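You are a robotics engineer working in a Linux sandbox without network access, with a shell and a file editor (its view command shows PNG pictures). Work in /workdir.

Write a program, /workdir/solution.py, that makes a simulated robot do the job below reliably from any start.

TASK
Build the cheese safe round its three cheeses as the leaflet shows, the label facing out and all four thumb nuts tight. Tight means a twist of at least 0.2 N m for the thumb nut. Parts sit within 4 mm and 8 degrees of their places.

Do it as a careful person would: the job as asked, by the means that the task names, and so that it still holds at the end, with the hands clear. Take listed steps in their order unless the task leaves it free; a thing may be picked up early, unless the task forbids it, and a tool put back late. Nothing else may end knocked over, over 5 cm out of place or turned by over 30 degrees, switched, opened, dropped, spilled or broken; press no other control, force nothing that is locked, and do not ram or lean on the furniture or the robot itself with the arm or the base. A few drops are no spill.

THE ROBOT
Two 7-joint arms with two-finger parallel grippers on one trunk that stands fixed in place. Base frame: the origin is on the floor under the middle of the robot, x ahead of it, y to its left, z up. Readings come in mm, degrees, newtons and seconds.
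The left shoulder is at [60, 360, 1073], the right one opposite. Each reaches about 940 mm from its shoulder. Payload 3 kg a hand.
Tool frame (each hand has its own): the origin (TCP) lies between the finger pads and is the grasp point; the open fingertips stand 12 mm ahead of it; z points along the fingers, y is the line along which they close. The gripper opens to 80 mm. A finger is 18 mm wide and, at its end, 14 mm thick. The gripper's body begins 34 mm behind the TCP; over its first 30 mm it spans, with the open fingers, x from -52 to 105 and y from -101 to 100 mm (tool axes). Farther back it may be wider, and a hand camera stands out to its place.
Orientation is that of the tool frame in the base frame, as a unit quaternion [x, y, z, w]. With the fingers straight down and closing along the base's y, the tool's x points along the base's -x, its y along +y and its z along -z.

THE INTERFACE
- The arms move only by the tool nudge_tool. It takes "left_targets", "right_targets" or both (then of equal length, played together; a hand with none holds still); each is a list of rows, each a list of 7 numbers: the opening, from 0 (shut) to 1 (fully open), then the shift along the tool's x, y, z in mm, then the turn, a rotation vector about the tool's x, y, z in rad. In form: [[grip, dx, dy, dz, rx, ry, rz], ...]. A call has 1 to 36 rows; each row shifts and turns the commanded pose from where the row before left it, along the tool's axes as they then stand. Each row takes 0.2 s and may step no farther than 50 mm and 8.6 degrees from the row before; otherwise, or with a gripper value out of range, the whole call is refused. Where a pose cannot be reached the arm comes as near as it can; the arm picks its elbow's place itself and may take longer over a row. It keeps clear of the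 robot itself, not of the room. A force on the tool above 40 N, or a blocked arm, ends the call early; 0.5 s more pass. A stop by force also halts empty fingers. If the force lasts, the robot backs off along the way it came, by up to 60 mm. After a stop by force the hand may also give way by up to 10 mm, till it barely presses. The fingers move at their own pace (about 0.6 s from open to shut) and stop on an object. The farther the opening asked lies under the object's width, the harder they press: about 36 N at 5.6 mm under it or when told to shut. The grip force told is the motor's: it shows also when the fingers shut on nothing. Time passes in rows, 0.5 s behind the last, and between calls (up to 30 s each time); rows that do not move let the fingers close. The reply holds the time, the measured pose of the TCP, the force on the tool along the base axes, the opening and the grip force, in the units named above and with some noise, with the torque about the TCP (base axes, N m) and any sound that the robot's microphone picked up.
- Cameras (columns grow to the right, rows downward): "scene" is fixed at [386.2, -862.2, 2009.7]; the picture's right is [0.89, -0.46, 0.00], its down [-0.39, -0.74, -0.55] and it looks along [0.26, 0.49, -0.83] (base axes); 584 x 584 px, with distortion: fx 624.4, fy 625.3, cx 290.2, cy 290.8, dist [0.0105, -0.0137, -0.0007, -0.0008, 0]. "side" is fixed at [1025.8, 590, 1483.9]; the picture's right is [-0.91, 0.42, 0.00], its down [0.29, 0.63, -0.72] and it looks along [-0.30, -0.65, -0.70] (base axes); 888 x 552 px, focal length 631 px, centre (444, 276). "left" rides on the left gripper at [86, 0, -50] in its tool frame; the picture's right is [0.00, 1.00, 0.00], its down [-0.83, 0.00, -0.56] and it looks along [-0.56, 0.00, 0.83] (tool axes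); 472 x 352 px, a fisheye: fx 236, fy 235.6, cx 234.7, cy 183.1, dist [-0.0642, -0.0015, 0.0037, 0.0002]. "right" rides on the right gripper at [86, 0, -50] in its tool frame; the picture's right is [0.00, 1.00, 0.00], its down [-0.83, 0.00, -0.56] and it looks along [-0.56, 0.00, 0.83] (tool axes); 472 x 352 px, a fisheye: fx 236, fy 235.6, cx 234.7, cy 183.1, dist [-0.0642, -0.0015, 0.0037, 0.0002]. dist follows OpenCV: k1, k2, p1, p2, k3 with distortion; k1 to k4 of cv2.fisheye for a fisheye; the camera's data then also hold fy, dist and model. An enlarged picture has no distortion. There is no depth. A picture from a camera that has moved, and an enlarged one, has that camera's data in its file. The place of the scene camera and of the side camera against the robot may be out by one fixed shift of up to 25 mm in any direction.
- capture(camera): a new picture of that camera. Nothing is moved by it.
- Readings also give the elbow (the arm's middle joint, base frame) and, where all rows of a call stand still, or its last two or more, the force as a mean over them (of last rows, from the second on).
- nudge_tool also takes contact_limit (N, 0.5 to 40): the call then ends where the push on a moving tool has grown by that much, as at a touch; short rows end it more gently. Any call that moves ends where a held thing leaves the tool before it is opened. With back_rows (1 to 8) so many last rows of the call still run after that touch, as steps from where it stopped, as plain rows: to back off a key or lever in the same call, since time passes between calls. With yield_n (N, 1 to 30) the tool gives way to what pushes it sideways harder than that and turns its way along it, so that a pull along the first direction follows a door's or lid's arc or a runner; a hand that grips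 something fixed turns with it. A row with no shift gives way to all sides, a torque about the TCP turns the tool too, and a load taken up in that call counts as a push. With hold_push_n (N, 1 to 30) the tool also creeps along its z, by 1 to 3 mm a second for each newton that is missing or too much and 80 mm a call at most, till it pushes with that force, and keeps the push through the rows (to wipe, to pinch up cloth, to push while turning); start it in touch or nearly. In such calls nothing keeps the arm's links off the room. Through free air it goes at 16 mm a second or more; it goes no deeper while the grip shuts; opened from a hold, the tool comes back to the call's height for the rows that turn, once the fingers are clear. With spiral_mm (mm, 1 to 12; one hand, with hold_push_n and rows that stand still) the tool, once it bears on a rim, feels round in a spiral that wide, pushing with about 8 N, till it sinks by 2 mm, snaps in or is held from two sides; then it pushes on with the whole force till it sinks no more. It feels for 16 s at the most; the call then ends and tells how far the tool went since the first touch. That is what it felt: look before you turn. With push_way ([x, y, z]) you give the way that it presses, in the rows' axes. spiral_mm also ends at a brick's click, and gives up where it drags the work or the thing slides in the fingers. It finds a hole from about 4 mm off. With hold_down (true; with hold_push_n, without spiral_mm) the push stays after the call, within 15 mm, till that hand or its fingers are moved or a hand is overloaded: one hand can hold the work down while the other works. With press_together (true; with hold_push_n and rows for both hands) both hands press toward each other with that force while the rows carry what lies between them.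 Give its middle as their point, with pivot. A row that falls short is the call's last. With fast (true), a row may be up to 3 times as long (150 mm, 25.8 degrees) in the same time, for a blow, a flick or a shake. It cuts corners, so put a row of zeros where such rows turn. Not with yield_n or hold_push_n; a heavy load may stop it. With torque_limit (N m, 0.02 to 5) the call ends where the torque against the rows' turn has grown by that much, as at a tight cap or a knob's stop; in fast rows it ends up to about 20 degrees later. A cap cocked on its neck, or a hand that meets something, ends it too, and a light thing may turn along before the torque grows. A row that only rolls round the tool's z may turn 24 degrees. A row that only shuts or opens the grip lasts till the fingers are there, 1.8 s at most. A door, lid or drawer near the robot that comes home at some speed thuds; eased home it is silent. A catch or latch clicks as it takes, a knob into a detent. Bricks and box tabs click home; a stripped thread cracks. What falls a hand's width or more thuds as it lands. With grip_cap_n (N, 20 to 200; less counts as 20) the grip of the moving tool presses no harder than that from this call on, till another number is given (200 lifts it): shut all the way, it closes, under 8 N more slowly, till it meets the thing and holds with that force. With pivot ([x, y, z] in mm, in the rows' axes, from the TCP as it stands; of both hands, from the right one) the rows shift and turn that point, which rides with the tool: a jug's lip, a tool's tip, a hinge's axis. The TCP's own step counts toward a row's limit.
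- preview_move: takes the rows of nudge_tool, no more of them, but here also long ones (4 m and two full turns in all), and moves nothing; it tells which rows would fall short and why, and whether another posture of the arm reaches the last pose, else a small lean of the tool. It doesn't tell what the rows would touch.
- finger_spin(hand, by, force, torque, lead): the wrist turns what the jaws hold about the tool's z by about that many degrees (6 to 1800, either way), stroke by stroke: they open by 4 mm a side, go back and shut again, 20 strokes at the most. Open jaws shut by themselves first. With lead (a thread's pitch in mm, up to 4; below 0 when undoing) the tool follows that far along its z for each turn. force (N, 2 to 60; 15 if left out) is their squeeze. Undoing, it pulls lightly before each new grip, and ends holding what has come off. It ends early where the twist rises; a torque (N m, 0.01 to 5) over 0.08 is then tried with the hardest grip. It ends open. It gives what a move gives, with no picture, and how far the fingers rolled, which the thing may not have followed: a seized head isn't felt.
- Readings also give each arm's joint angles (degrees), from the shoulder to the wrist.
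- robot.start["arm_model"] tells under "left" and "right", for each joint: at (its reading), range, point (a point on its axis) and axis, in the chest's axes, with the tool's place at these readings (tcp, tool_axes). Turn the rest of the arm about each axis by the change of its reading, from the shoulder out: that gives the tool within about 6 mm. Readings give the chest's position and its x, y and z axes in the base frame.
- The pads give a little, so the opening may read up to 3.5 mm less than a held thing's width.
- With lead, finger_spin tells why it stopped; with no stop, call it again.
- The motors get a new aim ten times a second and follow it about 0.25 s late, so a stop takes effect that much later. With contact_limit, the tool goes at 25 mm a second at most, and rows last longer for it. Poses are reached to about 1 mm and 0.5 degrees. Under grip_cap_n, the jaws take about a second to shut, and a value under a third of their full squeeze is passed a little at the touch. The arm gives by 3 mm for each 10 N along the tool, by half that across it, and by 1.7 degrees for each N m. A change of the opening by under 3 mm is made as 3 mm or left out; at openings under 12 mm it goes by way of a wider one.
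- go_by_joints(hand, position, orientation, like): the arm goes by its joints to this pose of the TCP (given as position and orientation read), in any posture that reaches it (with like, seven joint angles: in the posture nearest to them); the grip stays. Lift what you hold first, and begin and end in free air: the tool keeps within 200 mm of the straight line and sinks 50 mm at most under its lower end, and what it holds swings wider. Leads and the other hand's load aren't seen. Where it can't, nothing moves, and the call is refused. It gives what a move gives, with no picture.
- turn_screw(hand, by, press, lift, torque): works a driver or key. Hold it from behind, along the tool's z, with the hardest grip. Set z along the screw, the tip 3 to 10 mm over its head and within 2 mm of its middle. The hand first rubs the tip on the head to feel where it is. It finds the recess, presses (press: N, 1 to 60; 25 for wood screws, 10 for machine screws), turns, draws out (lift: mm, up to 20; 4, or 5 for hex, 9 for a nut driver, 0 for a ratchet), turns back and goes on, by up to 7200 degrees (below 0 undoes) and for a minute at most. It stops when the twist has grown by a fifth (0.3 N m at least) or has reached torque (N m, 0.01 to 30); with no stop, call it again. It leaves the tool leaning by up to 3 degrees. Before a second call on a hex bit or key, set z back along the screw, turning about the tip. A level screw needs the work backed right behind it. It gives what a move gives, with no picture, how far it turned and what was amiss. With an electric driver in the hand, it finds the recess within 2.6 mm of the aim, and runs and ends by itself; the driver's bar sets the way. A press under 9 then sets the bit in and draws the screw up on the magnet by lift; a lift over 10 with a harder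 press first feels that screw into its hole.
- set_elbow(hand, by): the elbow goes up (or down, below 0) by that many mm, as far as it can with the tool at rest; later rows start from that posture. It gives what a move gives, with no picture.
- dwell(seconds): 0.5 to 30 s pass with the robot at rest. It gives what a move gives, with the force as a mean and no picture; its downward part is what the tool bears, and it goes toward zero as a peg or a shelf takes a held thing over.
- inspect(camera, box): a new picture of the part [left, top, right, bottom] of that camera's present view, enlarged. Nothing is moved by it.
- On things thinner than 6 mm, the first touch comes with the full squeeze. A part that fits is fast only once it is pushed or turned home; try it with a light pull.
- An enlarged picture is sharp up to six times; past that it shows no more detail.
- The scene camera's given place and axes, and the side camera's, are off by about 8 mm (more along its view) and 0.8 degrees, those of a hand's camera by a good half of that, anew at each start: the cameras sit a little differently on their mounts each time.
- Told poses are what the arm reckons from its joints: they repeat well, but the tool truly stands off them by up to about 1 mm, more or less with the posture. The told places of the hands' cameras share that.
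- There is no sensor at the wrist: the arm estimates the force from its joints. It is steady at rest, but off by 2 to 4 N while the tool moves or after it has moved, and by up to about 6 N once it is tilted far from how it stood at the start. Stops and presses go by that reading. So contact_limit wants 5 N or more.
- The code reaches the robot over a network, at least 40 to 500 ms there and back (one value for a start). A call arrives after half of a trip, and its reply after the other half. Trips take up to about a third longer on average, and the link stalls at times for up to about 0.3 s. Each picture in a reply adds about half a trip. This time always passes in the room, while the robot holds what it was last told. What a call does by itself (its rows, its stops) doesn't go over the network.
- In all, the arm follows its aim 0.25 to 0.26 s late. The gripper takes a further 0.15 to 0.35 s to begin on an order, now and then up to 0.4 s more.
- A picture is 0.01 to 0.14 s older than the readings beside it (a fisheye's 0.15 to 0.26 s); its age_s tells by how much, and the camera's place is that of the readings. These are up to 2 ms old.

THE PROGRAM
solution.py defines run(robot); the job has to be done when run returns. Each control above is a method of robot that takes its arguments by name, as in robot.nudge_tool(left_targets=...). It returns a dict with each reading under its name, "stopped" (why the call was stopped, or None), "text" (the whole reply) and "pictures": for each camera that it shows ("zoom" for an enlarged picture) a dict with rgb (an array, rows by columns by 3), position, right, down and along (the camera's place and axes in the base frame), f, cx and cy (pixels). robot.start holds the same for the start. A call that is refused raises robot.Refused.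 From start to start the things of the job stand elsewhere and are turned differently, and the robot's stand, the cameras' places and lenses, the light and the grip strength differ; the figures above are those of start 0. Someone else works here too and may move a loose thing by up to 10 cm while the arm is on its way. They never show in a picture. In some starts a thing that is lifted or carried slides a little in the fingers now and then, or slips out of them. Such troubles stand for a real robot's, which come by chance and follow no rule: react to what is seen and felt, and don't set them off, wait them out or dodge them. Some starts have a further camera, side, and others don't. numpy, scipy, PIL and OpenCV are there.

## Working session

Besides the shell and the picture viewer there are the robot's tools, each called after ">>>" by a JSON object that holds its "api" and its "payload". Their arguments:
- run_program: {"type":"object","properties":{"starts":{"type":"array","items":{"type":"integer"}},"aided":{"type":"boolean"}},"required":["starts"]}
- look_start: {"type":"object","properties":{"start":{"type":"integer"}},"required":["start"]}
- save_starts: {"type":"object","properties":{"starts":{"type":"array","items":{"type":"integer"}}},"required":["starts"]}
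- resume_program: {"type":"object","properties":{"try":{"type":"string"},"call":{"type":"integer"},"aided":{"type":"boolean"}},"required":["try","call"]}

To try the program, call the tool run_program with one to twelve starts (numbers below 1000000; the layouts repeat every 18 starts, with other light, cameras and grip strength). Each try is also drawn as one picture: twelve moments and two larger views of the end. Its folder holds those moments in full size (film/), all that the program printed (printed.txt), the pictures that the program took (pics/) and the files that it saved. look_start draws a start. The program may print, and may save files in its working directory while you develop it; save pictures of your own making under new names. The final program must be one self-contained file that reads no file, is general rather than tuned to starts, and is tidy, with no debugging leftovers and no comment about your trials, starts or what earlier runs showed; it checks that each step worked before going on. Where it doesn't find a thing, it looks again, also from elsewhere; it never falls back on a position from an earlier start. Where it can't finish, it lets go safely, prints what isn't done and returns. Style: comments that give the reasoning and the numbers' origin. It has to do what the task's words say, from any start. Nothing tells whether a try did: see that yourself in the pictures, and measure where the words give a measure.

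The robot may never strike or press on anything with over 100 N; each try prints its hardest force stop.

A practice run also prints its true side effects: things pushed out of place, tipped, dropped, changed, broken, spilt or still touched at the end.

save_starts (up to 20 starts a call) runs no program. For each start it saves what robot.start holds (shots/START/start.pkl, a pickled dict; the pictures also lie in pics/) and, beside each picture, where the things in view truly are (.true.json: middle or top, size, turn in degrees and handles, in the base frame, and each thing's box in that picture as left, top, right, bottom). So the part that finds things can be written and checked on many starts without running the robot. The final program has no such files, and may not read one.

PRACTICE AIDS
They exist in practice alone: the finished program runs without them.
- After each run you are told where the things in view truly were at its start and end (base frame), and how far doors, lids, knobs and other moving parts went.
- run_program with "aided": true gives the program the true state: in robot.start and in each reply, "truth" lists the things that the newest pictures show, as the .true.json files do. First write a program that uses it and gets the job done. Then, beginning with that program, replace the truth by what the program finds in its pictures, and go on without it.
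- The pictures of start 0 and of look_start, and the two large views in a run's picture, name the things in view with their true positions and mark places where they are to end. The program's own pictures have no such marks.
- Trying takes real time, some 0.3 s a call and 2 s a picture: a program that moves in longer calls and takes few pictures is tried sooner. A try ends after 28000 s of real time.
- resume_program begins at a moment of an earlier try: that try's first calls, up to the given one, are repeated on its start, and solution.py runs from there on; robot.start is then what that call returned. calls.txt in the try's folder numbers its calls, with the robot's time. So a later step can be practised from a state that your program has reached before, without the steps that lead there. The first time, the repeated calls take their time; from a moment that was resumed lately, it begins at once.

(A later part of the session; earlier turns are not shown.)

```bash
cd /workdir && wc -l dev/*.py && cat dev/vision.py
```

```text
   218 dev/arms.py
   452 dev/bench.py
    27 dev/bik.py
    16 dev/build.py
  1027 dev/builder.py
    51 dev/devtools.py
    30 dev/e1.py
    42 dev/e2.py
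    15 dev/e3.py
    28 dev/e4.py
    20 dev/e5.py
    43 dev/e6.py
    20 dev/e7.py
    33 dev/e8.py
     9 dev/ed.py
    27 dev/f1.py
    14 dev/f2.py
   151 dev/fake.py
   346 dev/finder.py
   112 dev/geo.py
    22 dev/ik.py
    56 dev/lib0.py
     9 dev/load.py
     9 dev/m1.py
    23 dev/m2.py
    33 dev/m3.py
    17 dev/m4.py
    17 dev/m5.py
    65 dev/meas.py
    13 dev/mont.py
     7 dev/pics.py
    23 dev/rec.py
   175 dev/routes.py
    24 dev/rs.py
   279 dev/shapes.py
     6 dev/t1.py
    12 dev/t2.py
     6 dev/t3.py
    18 dev/t4.py
    19 dev/t5.py
    17 dev/t6.py
    12 dev/t7.py
    22 dev/unused.py
    26 dev/v1.py
    31 dev/v2.py
    39 dev/v3.py
    25 dev/v4.py
    13 dev/v5.py
   403 dev/vision.py
   105 dev/wrapdev.py
     6 dev/x1.py
    52 dev/x2.py
    17 dev/x3.py
   139 dev/x4.py
   139 dev/x4t.py
    84 dev/x5.py
    85 dev/x5g.py
  4729 total


# ----------------------------------------------------------------------------
# Pictures, and fitting the parts' edges to them
# ----------------------------------------------------------------------------

def nominal_mount():
    """The hand camera's frame (right, down, along) in the tool frame."""
    c, s = np.cos(np.radians(34.2)), np.sin(np.radians(34.2))
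    return frame((86, 0, -50), np.array([[0, 1, 0], [-c, 0, -s], [-s, 0, c]]).T)


def spread(x, y, z, rx, ry, rz):
    """Standard deviations of a step, given in mm and degrees."""
    return np.r_[x, y, z, np.radians([rx, ry, rz])]


# How far a pose may be from the guess. A standing thing is free in its plane;
# a held one can sink and swing between the pads (tool axes).
STANDING = spread(10, 10, 0.3, 0.1, 0.1, 10)
STANDING_ROUND = spread(10, 10, 0.3, 0.1, 0.1, 0.01)
PROPPED = spread(10, 10, 6, 6, 6, 10)
LEANING = spread(4, 4, 4, 4, 4, 4)
GRIPPED = spread(0.4, 0.5, 4, 0.4, 5, 0.4)
SWUNG = spread(0.1, 0.5, 0.1, 0.4, 5, 0.4)
SEATED = spread(3, 3, 3, 1, 1, 3)
GRIPPED_ROUND = spread(2, 0.7, 3, 0.5, 3, 0.01)
SUNK = spread(0.01, 0.7, 3, 0.01, 0.01, 0.01)   # of a nut the fingers leave too little in view to tell more
ACROSS_PADS = spread(0.01, 0.7, 0.01, 0.8, 0.01, 0.5)
IN_SOCKET = spread(3, 3, 0.5, 0.1, 0.1, 2)
HELD_OUT = spread(10, 1.5, 6, 0.7, 5, 0.7)      # a panel in the other hand, in its own axes
UNBOUND = spread(20, 20, 10, 2, 2, 10)
MOUNT_ERROR = spread(5, 5, 5, 0.6, 0.6, 0.6)        # as the robot's description gives it
ARM_ERROR = spread(0.3, 0.3, 0.3, 0.06, 0.06, 0.06)  # told against true pose, view by view


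def told_pose(picture):
    return frame(picture["position"], np.column_stack([picture["right"], picture["down"], picture["along"]]))


class Camera:
    def __init__(self, hand, picture, tool):
        self.hand = hand
        self.lens = {key: value for key, value in picture.items() if key != "rgb"}
        self.told_mount = inverse(tool) @ told_pose(picture)
        self.mount = nominal_mount()    # the true one, once calibrated
        self.table_tone = None      # the table's colour in it, as a white balance


def to_pixels(lens, points):
    """Project points that are given in the camera's frame."""
    x, y, z = points.T
    if lens.get("model") == "fisheye":
        radius = np.maximum(np.hypot(x, y), 1e-9)
        angle = np.minimum(np.arctan2(radius, z), 1.6)
        scale = angle * np.polyval(np.r_[np.array(lens["dist"])[::-1], 1.0], angle ** 2) / radius
    else:
        scale = 1 / np.maximum(z, 1e-3)
    return np.column_stack([lens["cx"] + lens["f"] * scale * x,
                            lens["cy"] + lens.get("fy", lens["f"]) * scale * y])


def blocked(eye, points, boxes):
    """Which lines of sight from the eye to the points pass through one of the boxes?"""
    if not len(boxes) or not len(points):
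        return np.zeros(len(points), bool)
    rays = points - eye
    rays = np.where(np.abs(rays) < 1e-9, 1e-9, rays)[:, None]
    a, b = (boxes[:, 0] - eye) / rays, (boxes[:, 1] - eye) / rays
    enter, leave = np.minimum(a, b).max(2), np.maximum(a, b).min(2)
    return ((enter < leave) & (enter < 1) & (leave > 0)).any(1)


def grown(boxes, by):
    return boxes + np.array([[-by], [by]])


class View:
    """One picture of a hand camera. The arm creeps by half a millimetre after
    a move, so the tool's pose is taken from the picture's own data."""

    def __init__(self, picture, camera, opening):
        self.lens = {key: value for key, value in picture.items() if key != "rgb"}
        self.rgb = cv2.GaussianBlur(picture["rgb"].astype(np.float32), (0, 0), 0.7)
        self.camera, self.tool = camera, told_pose(picture) @ inverse(camera.told_mount)
        self.error = np.eye(4)      # how far the tool truly stood off its told pose
        boxes = hand_boxes(opening)
        self.fingers = grown(np.r_[boxes[:1], boxes[-6:]], 1.0)

    def eye(self):
        return self.tool @ self.error @ self.camera.mount

    def seen_pose(self, part):
        """The part's pose in the camera's frame."""
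        if part.hand == self.camera.hand:
            return inverse(self.camera.mount) @ part.pose
        return inverse(self.eye()) @ part.pose

    def shows(self, points):
        """Which points (camera frame) lie in the picture and clear of the hand?"""
        pixels = to_pixels(self.lens, points)
        height, width = self.rgb.shape[:2]
        good = (points[:, 2] > 5) & (pixels > 3).all(1) & (pixels < (width - 4, height - 4)).all(1)
        # The lens gives a round picture, 60 degrees to each side.
        good &= points[:, 2] > np.cos(np.radians(57)) * np.linalg.norm(points, axis=1)
        mount = self.camera.mount
        good[good] = ~blocked(mount[:3, 3], apply(mount, points[good]), self.fingers)
        return good

    def usable(self, pixels):
        """Which pixels show the room rather than the hand or the lens's black corners?"""
        mask = np.zeros(self.rgb.shape[:2], np.uint8)
        mask[3:-3, 3:-3] = 1
        if self.lens.get("model") == "fisheye":
            rows, columns = np.indices(mask.shape)
            mask &= np.hypot(columns - self.lens["cx"], rows - self.lens["cy"]) < 0.93 * self.lens["f"]
        for low, high in self.fingers:
            seen = apply(inverse(self.camera.mount), lattice(low, high, 12))
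            outline = to_pixels(self.lens, seen[seen[:, 2] > 8]).astype(np.int32)
            cv2.fillConvexPoly(mask, cv2.convexHull(outline), 0)
        pixels = pixels.astype(np.float32)
        return cv2.remap(mask, pixels[..., 0], pixels[..., 1], cv2.INTER_NEAREST)

    def colours(self, pixels):
        pixels = np.asarray(pixels, np.float32)
        return cv2.remap(self.rgb, pixels[..., 0], pixels[..., 1], cv2.INTER_LINEAR,
                         borderMode=cv2.BORDER_REPLICATE)


def step_jacobian(points, gradients):
    """How gradient . point changes with a small step of the points' frame."""
    return np.hstack([gradients, np.cross(points, gradients)])


class Trace:
    """The edge points of one part that one view can show, and how strong an
    edge the picture has at each distance across them."""

    def __init__(self, view, part, others, reach):
        self.view, self.part = view, part
        pose = view.seen_pose(part)
        eye = inverse(pose)[:3, 3]
        points, directions = part.shape.seen_from(eye)
        keep = view.shows(apply(pose, points))
        keep[keep] = ~blocked(eye, points[keep], grown(part.shape.boxes, -0.35))
        for other in others:
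            if other is not part and keep.any():
                into = inverse(view.seen_pose(other))
                keep[keep] = ~blocked(into[:3, 3], apply(into @ pose, points[keep]), other.shape.bulk)
        rays = points - eye
        keep &= np.linalg.norm(np.cross(rays, directions), axis=1) > 0.2 * np.linalg.norm(rays, axis=1)
        self.points, directions = points[keep], directions[keep]
        self.count = len(self.points)
        if not self.count:
            return
        seen = apply(pose, self.points)
        self.pixels = to_pixels(view.lens, seen)
        tangents = to_pixels(view.lens, apply(pose, self.points + 0.1 * directions)) - self.pixels
        tangents /= np.linalg.norm(tangents, axis=1)[:, None]
        self.normals = tangents[:, ::-1] * (1, -1)
        self.scale = view.lens["f"] / np.linalg.norm(seen, axis=1)      # pixels per mm
        width = int(min(reach * np.median(self.scale), 90)) + 3
        self.pitch = 0.5 if width < 25 else 1.0
        offsets = np.arange(-width, width + 0.1, self.pitch)
        across = self.pixels[:, None] + offsets[None, :, None] * self.normals[:, None]
        profile = sum(view.colours(across + k * tangents[:, None]) for k in (-1.5, 0, 1.5)) / 3
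        # Contrast per pixel against the brightness there, so that shade and exposure don't count.
        change = np.linalg.norm(profile[:, 2:] - profile[:, :-2], axis=2) / (2 * self.pitch)
        self.strength = change / (np.linalg.norm(profile[:, 1:-1], axis=2) + 30)
        self.offsets = offsets[1:-1]

    def pick_edges(self, reach):
        """Take the likeliest edge within about `reach` mm of each point."""
        s, rows = self.strength, np.arange(self.count)
        peak = np.zeros_like(s)
        peak[:, 1:-1] = (s[:, 1:-1] >= s[:, 2:]) & (s[:, 1:-1] > s[:, :-2])
        self.window = np.maximum(reach * self.scale, 1.5)
        nearness = np.exp(-(self.offsets / self.window[:, None]) ** 2)
        best = np.argmax(peak * np.sqrt(s) * nearness, 1).clip(1, s.shape[1] - 2)
        before, at, after = s[rows, best - 1], s[rows, best], s[rows, best + 1]
        offset = self.offsets[best] + 0.5 * self.pitch * (before - after) / np.minimum(before - 2 * at + after, -1e-9)
        self.weight = peak[rows, best] * np.clip((at - 0.008) / 0.03, 0, 1)
        self.found = self.pixels + offset.clip(-99, 99)[:, None] * self.normals

    def linearise(self):
        """Misfit in pixels, and its change with steps of the part, the mount and the tool."""
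        view, part = self.view, self.part
        pose = view.seen_pose(part)
        seen = apply(pose, self.points)
        pixels = to_pixels(view.lens, seen)
        gradients = np.column_stack([((to_pixels(view.lens, seen + 0.01 * axis) - pixels) * self.normals).sum(1)
                                     for axis in np.eye(3)]) / 0.01
        mount = view.camera.mount
        in_tool = step_jacobian(apply(mount, seen), gradients @ mount[:3, :3].T)
        if part.hand == view.camera.hand:
            by_part, by_tool = in_tool, 0 * in_tool
        else:
            into = inverse(step_axes(part, part.pose)) @ part.pose @ inverse(pose)
            by_part, by_tool = step_jacobian(apply(into, seen), gradients @ into[:3, :3].T), -in_tool
        misfit = ((pixels - self.found) * self.normals).sum(1)
        return misfit, by_part, -step_jacobian(seen, gradients), by_tool


def step_axes(part, pose):
    """Steps of a held part are taken in the tool's axes, those of others in level axes that turn with them."""
    return np.eye(4) if part.hand else placed(*apply(pose, part.shape.middle)[:2], pose[2, 3], yaw_of(pose))


def stepped(part, pose, step):
    axes = step_axes(part, pose)
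    return axes @ from_step(step) @ inverse(axes) @ pose


def solve(traces, priors, calibrate=False):
    """Robust least squares over the parts' poses, each view's arm error and,
    on request, the cameras' mounts. priors: {part: (guess, spread)}."""
    views = list(dict.fromkeys(t.view for t in traces))
    cameras = list(dict.fromkeys(v.camera for v in views)) if calibrate else []
    from_several_places = any(gap(view.tool, views[0].tool)[0] > 3 for view in views)
    unknowns = list(priors) + (views if from_several_places else []) + cameras
    slot = {u: slice(6 * i, 6 * i + 6) for i, u in enumerate(unknowns)}
    for _ in range(4):
        normal, right = np.zeros((6 * len(unknowns),) * 2), np.zeros(6 * len(unknowns))
        for unknown, s in slot.items():
            if unknown in priors:
                guess, sigma = priors[unknown]
                axes = step_axes(unknown, guess)
                off = inverse(axes) @ unknown.pose @ inverse(guess) @ axes
            elif unknown in views:
                off, sigma = unknown.error, ARM_ERROR
            else:
                off, sigma = inverse(nominal_mount()) @ unknown.mount, MOUNT_ERROR
            normal[s, s] += np.diag(sigma ** -2)
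            right[s] -= to_step(off) / sigma ** 2
        for trace in traces:
            misfit, *jacobians = trace.linearise()
            # Neighbouring points share their errors, so each counts as rather uncertain.
            noise = np.hypot(0.5, 0.4 * trace.scale)
            weight = trace.weight / (noise ** 2 * (1 + (2.5 * misfit / trace.window) ** 2) ** 2)
            blocks = [(slot[u], j) for u, j in zip((trace.part, trace.view.camera, trace.view), jacobians) if u in slot]
            for s, j in blocks:
                right[s] -= j.T @ (weight * misfit)
                for t, k in blocks:
                    normal[s, t] += j.T @ (weight[:, None] * k)
        step = np.linalg.solve(normal, right)
        for unknown, s in slot.items():
            if unknown in priors:
                unknown.pose = stepped(unknown, unknown.pose, step[s])
            elif unknown in views:
                unknown.error = unknown.error @ from_step(step[s])
            else:
                unknown.mount = unknown.mount @ from_step(step[s])


def traces_of(views, parts, others, reach):
    traces = [Trace(view, part, others, 2 * reach) for view in views for part in parts]
    traces = [t for t in traces if t.count >= 8]
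    for trace in traces:
        trace.pick_edges(reach)
    return traces


def snap(part, views, others, sigma, reach):
    """Try a grid of steps in the part's three freest directions and take the
    one that lays most of its edges on edges of the pictures."""
    traces = traces_of(views, [part], others, reach)
    if not traces:
        return
    by_part = [t.linearise()[1] for t in traces]
    motion = np.sqrt(np.mean(np.vstack([j / t.scale[:, None] for j, t in zip(by_part, traces)]) ** 2, 0))
    free = np.argsort(-motion * sigma)[:3]
    limit = np.minimum(0.7 * reach / np.maximum(motion[free], 1e-9), 2.5 * sigma[free])
    counts = np.clip(np.ceil(9 * limit * motion[free] / (0.7 * reach)), 0, 9).astype(int)
    grid = np.stack(np.meshgrid(*[np.linspace(-m, m, 2 * n + 1) for m, n in zip(limit, counts)]), -1).reshape(-1, 3)
    score, total = np.zeros(len(grid)), 0
    for trace, jacobian in zip(traces, by_part):
        some = slice(None, None, 1 + trace.count // 250)
        blur = max(1, int(0.1 * reach * np.median(trace.scale) / trace.pitch))
        strength = trace.strength[some] / (trace.strength[some] + 0.04)
        strength = cv2.blur(cv2.dilate(strength, np.ones((1, 2 * (blur // 2) + 1))), (2 * blur + 1, 1))
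        index = (grid @ jacobian[some][:, free].T - trace.offsets[0]) / trace.pitch
        index = np.rint(index).astype(int).clip(0, strength.shape[1] - 1)
        score += strength[np.arange(len(strength)), index].sum(1)
        total += len(strength)
    step = np.zeros(6)
    step[free] = grid[np.argmax(score / total - 0.01 * ((grid / limit) ** 2).sum(1))]
    part.pose = stepped(part, part.pose, step)


def support(traces, part):
    """The share of the part's visible edge points that lie on an edge of the pictures."""
    hits = [t.weight * (np.abs(t.linearise()[0]) < np.maximum(0.5 * t.scale, 0.7)) for t in traces if t.part is part]
    return float(np.mean(np.concatenate(hits))) if hits else 0.0


FROM_AFAR = (3, 2, 1.2, 0.8, 0.6)   # mm within which edges are taken, round by round, after a rough guess


def fit(views, freedoms, others=(), reach=6.0, widths=(1.5, 0.8, 0.6)):
    """Fit parts ({part: spread}) that lie within `reach` mm of their poses. Returns each part's support."""
    others = list(dict.fromkeys([*others, *freedoms]))
    priors = {part: (part.pose, sigma) for part, sigma in freedoms.items()}
    for part, sigma in freedoms.items():
        for width in (reach, reach / 3):
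            if width >= 2:
                snap(part, views, others, sigma, width)
    for width in widths:
        traces = traces_of(views, freedoms, others, width)
        solve(traces, priors)
    return {part: support(traces, part) for part in freedoms}


def fit_held(view, part, sigma, others):
    """Fit a part in the fingers. It may have sunk and swung since the last look, so several
    guesses are tried; the one that it hasn't moved wins a close call. Returns the support."""
    last, best, most = part.pose, part.pose, 0.0
    for swing in (0, -2, 2, -4, 4, -6, 6, -9, 9) if sigma[4] > 0.01 else (0,):
        for sink in np.arange(0, 15, 3.5) if sigma[2] > 1 else (0,):
            part.pose = shift(z=sink) @ turn("y", swing) @ last
            found = fit([view], {part: sigma}, others, reach=0, widths=(2.5, 1.2, 0.6))[part]
            if found > most + 0.02:
                best, most = part.pose, found
        if most > 0.93:
            break
    part.pose = best
    return most


class EndFace:
    """A panel held by its top rail shows the camera little but one end face, as a narrow
    strip. Edge fitting can't tell there how it has sunk or swung. The shades along
    the strip's middle can: they give the angles of its foot, the rail's joint and its top."""

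    PITCH = 0.05
    ANGLES = np.arange(3.0, 58.0, PITCH)    # from the tool's z, towards the fingers

    def __init__(self, view, panel):
        self.eye, self.pose = view.camera.mount[:3, 3], panel.pose
        self.end = panel.shape.high[0] * np.sign(panel.pose[0, 0])
        eye, angles = apply(inverse(panel.pose), self.eye), np.radians(self.ANGLES)
        rays = np.column_stack([-np.sin(angles), 0 * angles, np.cos(angles)]) @ panel.pose[:3, :3]
        to_end = (self.end - eye[0]) / rays[:, 0]
        lengths = np.maximum(np.where(to_end > 0, to_end, np.inf).clip(0, 190), (PANEL_HEIGHT - eye[2]) / rays[:, 2])
        middle = (eye + rays * lengths[:, None]) * (1, 0, 1)
        pixels = np.array([to_pixels(view.lens, apply(view.seen_pose(panel), middle + (0, y, 0)))
                           for y in np.linspace(-1.2, 1.2, 9)])
        self.shade = np.log(view.colours(pixels).mean(0) + 15)
        self.slope = gaussian_filter1d(self.shade, 3, axis=0, order=1) / self.PITCH

    def angle(self, pose, height):
        x, _, z = apply(pose, (self.end, 0, height)) - self.eye
        return np.degrees(np.arctan2(-x, z))

    def foot(self):
        """Walk down the plain stile to the first change of shade by 15 % that lasts
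        for 0.8 degrees. The lower rail's joint, just before it, is half as wide."""
        start = np.searchsorted(self.ANGLES, self.angle(self.pose, 0) + 11)
        for i in range(start, 20, -1):
            plain = np.median(self.shade[i + 6:i + 50], axis=0)
            if np.linalg.norm(self.shade[i - 16:i] - plain, axis=1).min() > 0.15:
                near = slice(i - 6, i + 8)
                return self.ANGLES[near][np.linalg.norm(self.slope[near], axis=1).argmax()]
        return None

    def measured_pose(self):
        """For each sink the foot's angle gives the swing; the right sink lays the top and the joint on lines."""
        foot = self.foot()
        if foot is None:
            return None
        lines = gaussian_filter1d(np.linalg.norm(self.slope, axis=1), 4)
        best, most = None, 0.0
        for sink in np.arange(-6, 16, 0.1):
            swings = np.array([-15, -5, 0, 5, 15])
            feet = [self.angle(shift(z=sink) @ turn("y", swing) @ self.pose, 0) for swing in swings]
            pose = shift(z=sink) @ turn("y", np.interp(-foot, -np.array(feet), swings)) @ self.pose
            marks = self.angle(pose, PANEL_HEIGHT), self.angle(pose, RAIL)
            score = np.sqrt(np.interp(marks, self.ANGLES, lines)).sum()
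            if score > most:
                best, most = pose, score
        return best

    def moved_since(self, earlier):
        """By how many degrees the top and the joint have moved in the picture; the foot may be hidden."""
        ends = self.angle(self.pose, RAIL) - 1.5, self.angle(self.pose, PANEL_HEIGHT) + 1.5
        rail, shifts = slice(*np.searchsorted(self.ANGLES, ends)), np.arange(-60, 61)
        matches = [(earlier.slope[rail] * np.roll(self.slope, n, 0)[rail]).sum() for n in shifts]
        return self.PITCH * abs(shifts[np.argmax(matches)])


def shows_label(view, panel):
    """The label, 60 mm long, is white on the blue top rail. So on its
    face the rail's middle is at least half as red again as its ends."""
    pose = view.seen_pose(panel)
    side = np.sign(inverse(pose)[1, 3])
    middle, ends = (view.colours(to_pixels(view.lens, apply(pose, points))[None])[0, :, 0].mean()
                    for xs in (range(-24, 25, 3), (-46, -42, -38, 38, 42, 46))
                    for points in [[(x, 3 * side, RAIL + z) for x in xs for z in (4, 7, 10)]])
    return middle > 1.5 * ends


def label_side(view, panel):
    """The sign of y on the panel's labelled face."""
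    return np.sign(inverse(view.seen_pose(panel))[1, 3]) * (1 if shows_label(view, panel) else -1)
```

```bash
cd /workdir && cat dev/bench.py
```

```text
# ----------------------------------------------------------------------------
# The bench: what stands where, and moving among it
# ----------------------------------------------------------------------------

class Failure(Exception):
    """The job cannot go on."""


def freedom(part):
    if part.hand:
        return SUNK if part.kind == "nut" else GRIPPED_ROUND if part.shape.is_round else GRIPPED
    return STANDING_ROUND if part.shape.is_round and not part.has_fallen else STANDING


# Stances (x, y, z, yaw) of the left and right hand for a look round the table.
# They are high above everything, and far enough apart in yaw to tell a shift
# of the camera on its hand from a shift of what it sees.
LOOK_ROUND = [((590, 250, 1080, 180), (610, -260, 1080, 180)),
              ((660, -20, 1020, 180), (740, -330, 1010, 110)),
              ((720, 90, 1010, 90), (680, -480, 1010, 180)),
              ((720, 330, 1010, 110), (760, -330, 1010, 270))]

# Joint angles at the arms' rest, from the arm model. With the elbow upright, fingers that point forwards
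# and down come in line with the forearm, where the wrist flips and runs into its ends; with the elbow to
# the right they stay 15 degrees off it.
UPRIGHT = [-15, 12, 0, 113, 0, 55, -15]
ELBOW_RIGHT = [80, 47, -90, 107, 50, 79, -45]


class Grip:
    """A way to hold a part: the tool's pose in the part's frame, the part's width there, and how far the
    fingertips go down beside it. The hand looks from `hover` mm back; the open fingers have `margin` to each side."""

    is_makeshift = False

    def __init__(self, pose, width, depth, hover=45.0, drawback=0.0, settled=None, shut=0.0, margin=6.5):
        self.pose, self.width, self.depth, self.hover, self.drawback = pose, width, depth, hover, drawback
        self.opening, self.shut = width + 2 * margin, shut
        self.settled = pose if settled is None else settled     # once the pads have lined the part up


class Bench(Rig):
    def __init__(self, robot):
        super().__init__(robot)
        self.parts = []
        self.lost = []          # those of them that have to be searched for

    def all_of(self, *kinds):
        return [part for part in self.parts if part.kind in kinds]

    @property
    def base(self):
        return self.all_of("base")[0]

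    def built(self):
        return [part for part in self.parts if part.seat is not None]

    def pose_of(self, part):
        return getattr(self, part.hand).pose @ part.pose if part.hand else part.pose

    def in_room(self, arm=None):
        """The parts that stand free, and the one that this arm holds."""
        return [part for part in self.parts if part.hand in (None, arm and arm.name)]

    def on_base(self, part):
        return (np.abs(apply(inverse(self.base.pose), self.pose_of(part)[:3, 3])[:2]) < self.base.shape.high[:2]).all()

    def cloud(self, without=()):
        """Points on all that stands free; the one on the floor is there for an empty table."""
        return np.vstack([np.zeros(3)] + [apply(p.pose, p.shape.skin) for p in self.in_room() if p not in without])

    def follow(self, leader):
        """The base and what is built on it go together: where one of them is tells where all are."""
        pose = self.base.pose if leader.seat is None else leader.pose @ inverse(leader.seat)
        self.base.pose = placed(*pose[:3, 3], yaw_of(pose))
        for part in self.built():
            part.pose = self.base.pose @ part.seat

    def look(self, arm, part, sigma=None, least=0.45):
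        """Enlarge a part and fit its pose. Returns whether it is there; if not, its pose stays as it was.
        A board that has been slid may lag by 20 mm, so its edges are also sought farther off."""
        view, before = self.enlarged(arm, apply(part.pose, part.shape.skin), 10), part.pose
        tries = [(least, ())] + [(0.7, (24, FROM_AFAR))] * (part.kind in ("base", "roof"))
        for enough, reach in tries if view else ():
            part.pose = placed(*before[:3, 3], yaw_of(before)) if tilt_of(before) < 1 else before
            if fit([view], {part: freedom(part) if sigma is None else sigma}, self.in_room(arm), *reach)[part] > enough:
                return True
        part.pose = before
        return False

    # -- moving

    def way(self, arm, goal, cloud):
        """Straight there if that is clear, but a load only for a short way. Else a load
        is kept low, and an empty hand goes up, across and down, no higher than need be."""
        distance, angle = gap(arm.pose, goal)
        short = not arm.held or np.linalg.norm(goal[:2, 3] - arm.pose[:2, 3]) < 60
        if distance < 15 and angle < 10 or short and is_clear(arm, [arm.aim, goal], cloud):
            return [goal]
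        if arm.held:
            route = arm.route([arm.aim, *carry_route(arm, goal, cloud)], 29)
            return [arm.within_reach(pose) for pose in route[1:-1]] + [goal]
        for height in max(arm.aim[2, 3], goal[2, 3]) + np.arange(0, 330, 15):
            up, down = arm.climb(arm.aim, height), arm.climb(goal, height)[::-1]
            if height > 1130 or is_clear(arm, [up[-1], down[0]], cloud):
                break
        return up[1:] + down

    def travel(self, arm, goal, opening=None, make_room=True):
        """Go there past whatever stands between, while the other arm gets out of the way."""
        if opening is not None:
            arm.opening = opening
        arm.bound_for = goal
        goals, other = {arm: goal}, self.left if arm is self.right else self.right
        if make_room and not other.held and gap(other.pose, other.rest)[0] > 20:
            goals[other] = other.rest
        self.travel_all(goals, 1)

    def travel_all(self, goals, settle):
        """Go to {arm: goal}. An arm that is bound for where the other hand still is, within 300 mm, waits for that."""
        cloud = self.cloud()
        waiting = [arm for arm, other in permutations(goals, 2)
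                   if arm.side * (goals[arm][1, 3] - other.pose[1, 3]) < 300]
        for movers in filter(None, ([arm for arm in goals if arm not in waiting], waiting)):
            self.move({arm: self.checked_way(arm, goals[arm], cloud) for arm in movers}, settle=settle)

    def checked_way(self, arm, goal, cloud):
        """With a tilted hand, a way can run the wrist into its ends. Then the fingers turn down half way; or the
        arm changes over by its joints, so high that its load may sink by 50 mm and still clear the rods."""
        poses = self.way(arm, goal, cloud)
        if max(arm.aim[2, 2], goal[2, 2]) < -np.cos(np.radians(15)) or self.can_follow(arm, poses):
            return poses
        for height, twist in product((960, 1060), (0, 60, -60)):
            up, down = arm.climb(arm.aim, height), arm.climb(goal, height)[::-1]
            place = (up[-1] + down[0])[:3, 3] / 2
            half_way = arm.within_reach(tool_pose(*place, arm.easy_yaw(place) + twist), 20)
            if is_clear(arm, [up[-1], half_way, down[0]], cloud) and self.can_follow(arm, [*up, half_way, *down]):
                return [*up, half_way, *down]
        for height in (1110, 1030):
            if self.can_follow(arm, arm.climb(arm.aim, height)):
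                self.move({arm: arm.climb(arm.aim, height)})
                self.go_by_joints(arm, [arm.climb(goal, over)[-1] for over in (1110, 1080, 1140)], UPRIGHT)
                break
        poses = self.way(arm, goal, cloud)
        if not self.can_follow(arm, poses):
            raise Mishap(f"the {arm.name} arm finds no way")
        return poses

    def feel(self, arm, goal, limit=7.0, step=5.0):
        """Go slowly to the goal and stop at a touch. Returns how far before the goal that came, 0 if none did.
        The stop comes 0.25 s late, which adds about 4 N for each mm of a step: short steps where a touch is likely."""
        stopped = self.play({arm: arm.rows([goal], step) + arm.still(1)}, contact_limit=limit)
        if stopped and "as much as was asked" not in stopped:
            raise Mishap(stopped)
        return gap(arm.pose, goal)[0] if stopped else 0.0

    def take_posture(self, arm, posture=UPRIGHT, slack=45):
        """Passing near the upright, the upper arm winds up bit by bit, which swings the elbow to one side."""
        has_flipped = arm.joints[5] < 0
        if (abs(arm.joints[2] - posture[2]) > slack or has_flipped) and not arm.held:
            self.travel(arm, arm.rest, make_room=False)
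            self.go_by_joints(arm, [arm.within_reach(raised(arm.rest, height)) for height in (40, 70, 10)], posture)

    def set_opening(self, arm, opening):
        arm.opening = opening
        self.play({arm: arm.still(1)})

    # -- taking and leaving

    def rate_grips(self, arm, part, grips):
        """The cost of the best grip, and that grip or None. It has most room for the
        fingers and least turn of the wrist, and hasn't gone wrong before."""
        cloud, best, least = self.cloud([part]), None, np.inf
        for grip in grips:
            tool = part.pose @ grip.pose
            way_in = [tool @ shift(z=-back) for back in np.linspace(grip.hover, 0, 3)]
            if (grip.drawback < least and arm.reaches(tool) and arm.reaches(way_in[0], 2)
                    and table_clearance(tool, grip.opening) > 1):
                room = min(clearance(pose, grip.opening, cloud) for pose in way_in)
                cost = (grip.drawback + 40 / max(room, 0.1) + abs(arm.twist(tool)) / 90
                        + 3 * arm.misses_at(way_in[0]) ** 2)
                if room > 1.5 and cost < least and forearm_room(arm, tool[:3, 3], tool[:3, 2], cloud) > 0:
                    best, least = grip, cost
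        return least, best

    def best_grip(self, arm, part, grips):
        return self.rate_grips(arm, part, grips)[1]

    def approach(self, arm, part, grips):
        """Look at the part from just before it, again if it isn't quite where it was; then
        bring the open fingers round it. Returns the grip, or None if this arm has none."""
        for _ in range(5):
            grip, before = self.best_grip(arm, part, grips), part.pose
            if grip is None:
                return None
            self.travel(arm, part.pose @ grip.pose @ shift(z=-grip.hover), grip.opening)
            # A toppled panel shows only its edge from here; the search has seen it better.
            if not (isinstance(part.shape, FlatPanel) or self.look(arm, part)):
                self.lost.append(part)
                raise Mishap(f"the {part.kind} isn't where it was")
            if gap(before, part.pose)[0] < 8 and self.best_grip(arm, part, [grip]):
                self.reach_round(arm, part, grip)
                return grip
        raise Mishap(f"the {part.kind} can't be made out from close by")

    def reach_round(self, arm, part, grip):
        goal = part.pose @ grip.pose
        self.move({arm: [goal @ shift(z=-grip.depth - 5)]})
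        if self.feel(arm, goal) > 2.5:
            self.move({arm: [goal @ shift(z=-grip.hover)]})
            raise Mishap(f"the fingers met something on their way round the {part.kind}")

    def close_on(self, arm, part, grip):
        """Shut the fingers and check by their opening that the part is between them."""
        self.set_opening(arm, grip.shut)
        if not arm.pinches(grip):
            width = arm.width
            self.set_opening(arm, grip.opening)
            self.move({arm: [arm.pose @ shift(z=-grip.hover)]})
            raise Mishap(f"the fingers stopped at {width:.0f} mm, not on the {part.kind}")
        # The pads line the part up across them; along them it stays where it was.
        off = to_step(inverse(arm.pose) @ part.pose @ grip.pose) * (1, 0, 1, 0, 1, 0)
        part.pose, part.hand = from_step(off) @ inverse(grip.settled), arm.name
        arm.held, arm.grip = part, grip

    def take(self, arm, part, grips):
        """Returns the grip, or None if this arm has none."""
        if part.home is None:
            part.home = part.pose
        try:
            grip = self.approach(arm, part, grips)
            if grip:
                self.close_on(arm, part, grip)
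        except Mishap:
            if part.has_fallen or isinstance(part.shape, FlatPanel):    # it may lie otherwise than it seemed to
                self.lost.append(part)
            raise
        return grip

    def leave(self, arm):
        """From now on the held part counts as standing where it is."""
        part, arm.held = arm.held, None
        part.pose, part.hand = arm.pose @ part.pose, None

    def let_go(self, arm):
        if arm.held:
            self.leave(arm)
        self.set_opening(arm, arm.grip.opening)
        self.move({arm: [arm.within_reach(arm.aim @ shift(z=-arm.grip.hover))]}, settle=1)

    def lift(self, arm, height):
        self.move({arm: [arm.within_reach(raised(arm.aim, height))]}, step=20)

    def tool_for(self, arm, pose, height=0.0):
        """Where the tool has to be for the held part to be this high over a pose."""
        return raised(pose, height) @ inverse(arm.held.pose)

    def touch_down(self, arm, pose):
        part = arm.held
        self.travel(arm, self.tool_for(arm, pose, 20))
        if part.kind in PANELS:     # one that hangs askew swings level as it lands
            self.feel(arm, self.tool_for(arm, pose, -6), step=2.0)
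        else:
            with suppress(Mishap):  # if it can't be made out in the fingers, it goes all the way by feel
                self.check_hold(arm)
                self.move({arm: [self.tool_for(arm, pose, 5)]})
            self.feel(arm, self.tool_for(arm, pose, -0.7), step=2.0)

    def put_down(self, arm, pose):
        """Set the held part down and see where it has come to rest."""
        part = arm.held
        self.touch_down(arm, pose)
        self.let_go(arm)
        part.pose = part.home = pose
        if tilt_of(pose) > 1 or part.shape is not SHAPES[part.kind] or not self.look(arm, part):
            self.lost.append(part)
            self.find_lost()

    def view_of_held(self, arm):
        return self.enlarged(arm, apply(self.pose_of(arm.held), arm.held.shape.skin), 16)

    def check_hold(self, arm, sigma=None):
        """See how the part sits in the fingers now. Returns by how many degrees it has swung."""
        part, before = arm.held, arm.held.pose
        if fit_held(self.view_of_held(arm), part, freedom(part) if sigma is None else sigma, self.in_room(arm)) < 0.45:
            part.pose = before
            raise Mishap(f"the {part.kind} doesn't sit in the fingers as it did")
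        return gap(before, part.pose)[1]

    def against_table(self, arm, tool):
        """A pose near this one, and on the way to it, with bare table under the held part and behind
        its foot: wood doesn't show against wood. The lines of sight lean by 27 degrees."""
        room, offsets = room_map(self.cloud(), TABLE_AREA), lattice((-200, -200, 0), (260, 400, 0), 20)
        backdrop, places = apply(tool, lattice((-140, -30, 0), (0, 30, 0), 20)), tool[:3, 3] + offsets
        cost = (1.5 * np.linalg.norm(offsets, axis=1) + 0.5 * np.linalg.norm((places - arm.pose[:3, 3])[:, :2], axis=1)
                + 4 * (110 - room(places)).clip(0))
        return next((frame(offset) @ tool for offset in offsets[np.argsort(cost)]
                     if room(backdrop + offset).min() > 18 and arm.is_at_ease(frame(offset) @ tool)), tool)

    def best_lie(self, arm):
        """How the held part can be set down with the fingers closing level and the hand off the table: as nearly
        upright as can be. A round part rolls to rest from any lean; a tall one has to settle upright, or else lie."""
        part = arm.held
        steady = np.degrees(np.arctan2(0.7 * part.shape.high[1], part.shape.middle[2]))
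        attitudes = [tool_pose(0, 0, 0, 0, tilt) @ frame(axes=part.pose[:3, :3])
                     for tilt in sorted(range(-77, 78), key=abs)]
        for attitude in sorted(attitudes, key=lambda attitude: tilt_of(attitude) // 2.5):
            lean = tilt_of(attitude)
            lie = part.shape.resting(attitude if lean > 2.5 else np.eye(4))
            if ((part.shape.is_round or lean < max(steady, 2.5) or abs(lean - 90) < 2.5)
                    and table_clearance(self.tool_for(arm, shift(800, 0, TABLE) @ lie), arm.grip.opening) > 1):
                return lie
        raise Failure(f"the {part.kind} can't be set down as it is held")

    def free_spots(self, arm, keep_clear):
        """Poses for the held part, on the table or the slate, the roomiest first. The right arm reaches
        them too, unless the part only has to keep clear of something. One that is going to lie is stood
        up best with its top to the right."""
        def awkwardness(pose):
            tool = self.tool_for(arm, pose)
            return abs(arm.twist(tool)) + 10 * arm.want_of_bend(tool) + 300 * pose[1, 2] * (tilt_of(pose) > 45)

        part, lie, cloud = arm.held, self.best_lie(arm), self.cloud()
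        things, slate = np.vstack([cloud, keep_clear]), self.all_of("slate")[0]
        on_table = lattice((600, -300, TABLE), (800, 300, TABLE), 10)
        on_slate = apply(slate.pose, lattice((-90, 0, SLATE_TOP), (90, 0, SLATE_TOP), 10))
        room = np.r_[room_map(things, ROOM)(on_table).clip(0, 90),
                     room_map(things[things[:, 2] > TABLE + SLATE_TOP + 2], ROOM)(on_slate).clip(0, 75) - 25]
        spots = np.vstack([on_table, on_slate])
        too_far = self.right.spare_reach(spots + 15 * UP) < 15
        # A nut is needed when the roof is on, whose handle then stands in the way of a forearm that passes the rods.
        cramped = (forearm_room(self.right, spots, -UP, cloud) < 0) & (part.kind == "nut")
        merit = (np.minimum(room, spots[:, 0] - 570) - 20 * too_far - 50 * cramped
                 - np.linalg.norm(spots - self.pose_of(part)[:3, 3], axis=1) / 30)
        for spot, is_too_far in zip(spots[np.argsort(-merit)], too_far[np.argsort(-merit)]):
            if arm.spare_reach(spot + 15 * UP) > 15 and (len(keep_clear) or not is_too_far):
                for pose in sorted((placed(*spot, yaw) @ lie for yaw in range(0, 360, 30)), key=awkwardness):
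                    tool = self.tool_for(arm, pose, 9)
                    way = [raised(tool, 15), *(tool @ shift(z=-back) for back in np.linspace(0, arm.grip.hover, 4))]
                    if not arm.misses_at(tool) and clearance(tool, arm.grip.opening, cloud, part) > 8 and all(
                            arm.reaches(each, 12) and arm.want_of_bend(each) < 15 and clearance(each, 80, cloud) > 8
                            for each in way) and forearm_room(arm, tool[:3, 3], tool[:3, 2], cloud) > 0:
                        yield pose

    def free_spot(self, arm, keep_clear=np.zeros((0, 3)), suits=lambda pose: True):
        """One of the roomiest; if possible one that suits, and to which the arm has a way."""
        spots = (list(islice(filter(suits, islice(self.free_spots(arm, keep_clear), 400)), 12))
                 or list(islice(self.free_spots(arm, keep_clear), 12)))
        if not spots:
            raise Failure(f"there is no room to put the {arm.held.kind} down")
        return next((spot for spot in spots if self.can_follow(arm, [self.tool_for(arm, spot)])), spots[0])

    # -- things that are not where they were

    def lookout(self, arm, pose):
        """A place to look from, as far over this pose as need be; an empty hand opens wide, so that it hides least."""
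        if not arm.held:
            arm.opening = 80.0
        cloud = self.cloud()
        for height in range(60 if arm.held else 0, 300, 20):
            stand = arm.within_reach(raised(pose, height), 20)
            if clearance(stand, arm.span, cloud, arm.held) > 15:
                break
        return stand

    def views_round(self, part, close):
        """Three pictures by the nearer arm: enlarged ones from close by, yet over all loose parts, or wide ones."""
        place = part.middle
        arm = min(self.arms, key=lambda arm: np.linalg.norm(place - arm.shoulder))
        self.take_posture(arm)
        height, views = max(place[2], TABLE + 25) + 130 if close else 1010, []
        for twist in np.array([100, 0, -100]) * (1 if arm.twist(arm.aim) > 0 else -1):
            self.travel(arm, self.lookout(arm, tool_pose(*place[:2], height, arm.easy_yaw(place) + twist) @ shift(50)))
            views.append(self.enlarged(arm, apply(part.pose, part.shape.skin), 25) if close else self.picture(arm))
        return [view for view in views if view]

    def look_from(self, stances):
        self.travel_all({arm: self.lookout(arm, tool_pose(*stance)) for arm, stance in zip(self.arms, stances)}, 2)
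        return [self.picture(arm) for arm in self.arms]

    def search(self, part):
        """Look round the part's last place, then over the whole table, and check each likely place from close by.
        Chance alone gives a support of up to 0.5, so a find under 0.62 is taken only if there is no better one."""
        gone = list(filter(self.on_base, self.in_room())) if part is self.base or part.seat is not None else []
        others = [other for other in self.in_room() if other not in gone + self.lost]
        cargo, best, most = self.built() if part is self.base else [], None, 0.5
        for attempt in range(4):
            if attempt % 2:
                stances = np.add(LOOK_ROUND, np.array([-4, 20, 0, 10]) * (attempt - 1))
                views, area = [view for pair in stances for view in self.look_from(pair)], TABLE_AREA
            else:
                views, area = self.views_round(part, close=False), (part.middle[:2] - 170, part.middle[:2] + 170)
            for guess in islice(likely_places(part, views, area, others, cargo), 3):
                close = self.views_round(guess, close=True)
                found, support = make_out(guess, close, others, cargo)
                if support > most:
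                    best, most = (found.shape, oriented(found, part.pose, close)), support
                if support > 0.62:
                    break
            if most > 0.62 or best and attempt:
                part.shape, part.pose = best
                return self.follow(part)
        raise Failure(f"the {part.kind} is not to be found")

    def find_lost(self):
        while self.lost:
            self.search(self.lost[0])
            self.lost = [part for part in self.lost if part is not self.lost[0]]

    def withdraw(self, arm, least=0):
        """Rise gently, by `least` mm or more, until the hand and its load are clear of everything."""
        def room(pose):
            return min(clearance(pose, arm.span, cloud, arm.held), table_clearance(pose, arm.span, arm.held) + 5)

        cloud = self.cloud(self.lost)
        height = next((height for height in range(least, 200, 5) if room(raised(arm.aim, height)) >= 12), 200)
        for _ in range(3):
            if height >= 3:
                height = self.feel(arm, arm.within_reach(raised(arm.aim, height)), limit=12.0)

    def get_clear(self):
        """After a mishap: open the empty hands, note what has left the fingers, and rise off the work."""
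        self.play({arm: arm.still(2) for arm in self.arms})
        for arm in self.arms:
            is_open = arm.squeeze <= 2
            if arm.held and not arm.pinches(arm.grip):
                self.lost.append(arm.held)
                self.leave(arm)
                is_open = False
            if arm.held or is_open:
                self.withdraw(arm)
            else:
                self.set_opening(arm, arm.grip.opening)
                self.withdraw(arm, int(arm.grip.hover))

    def stand_down(self):
        """Put back whatever is still held, by feel, and take the hands away."""
        with suppress(Mishap, self.robot.Refused):
            self.get_clear()
        for arm in self.arms:
            with suppress(Mishap, Failure, self.robot.Refused):
                if arm.held:
                    spot = arm.held.home
                    tool = self.tool_for(arm, spot)
                    if not arm.reaches(tool) or table_clearance(tool, arm.grip.opening) < 1:
                        spot = self.free_spot(arm)
                    self.travel(arm, self.tool_for(arm, spot, 35), make_room=False)
                    self.feel(arm, self.tool_for(arm, spot, -10), step=2.0)
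                    self.let_go(arm)
                self.travel(arm, arm.rest, make_room=False)
```

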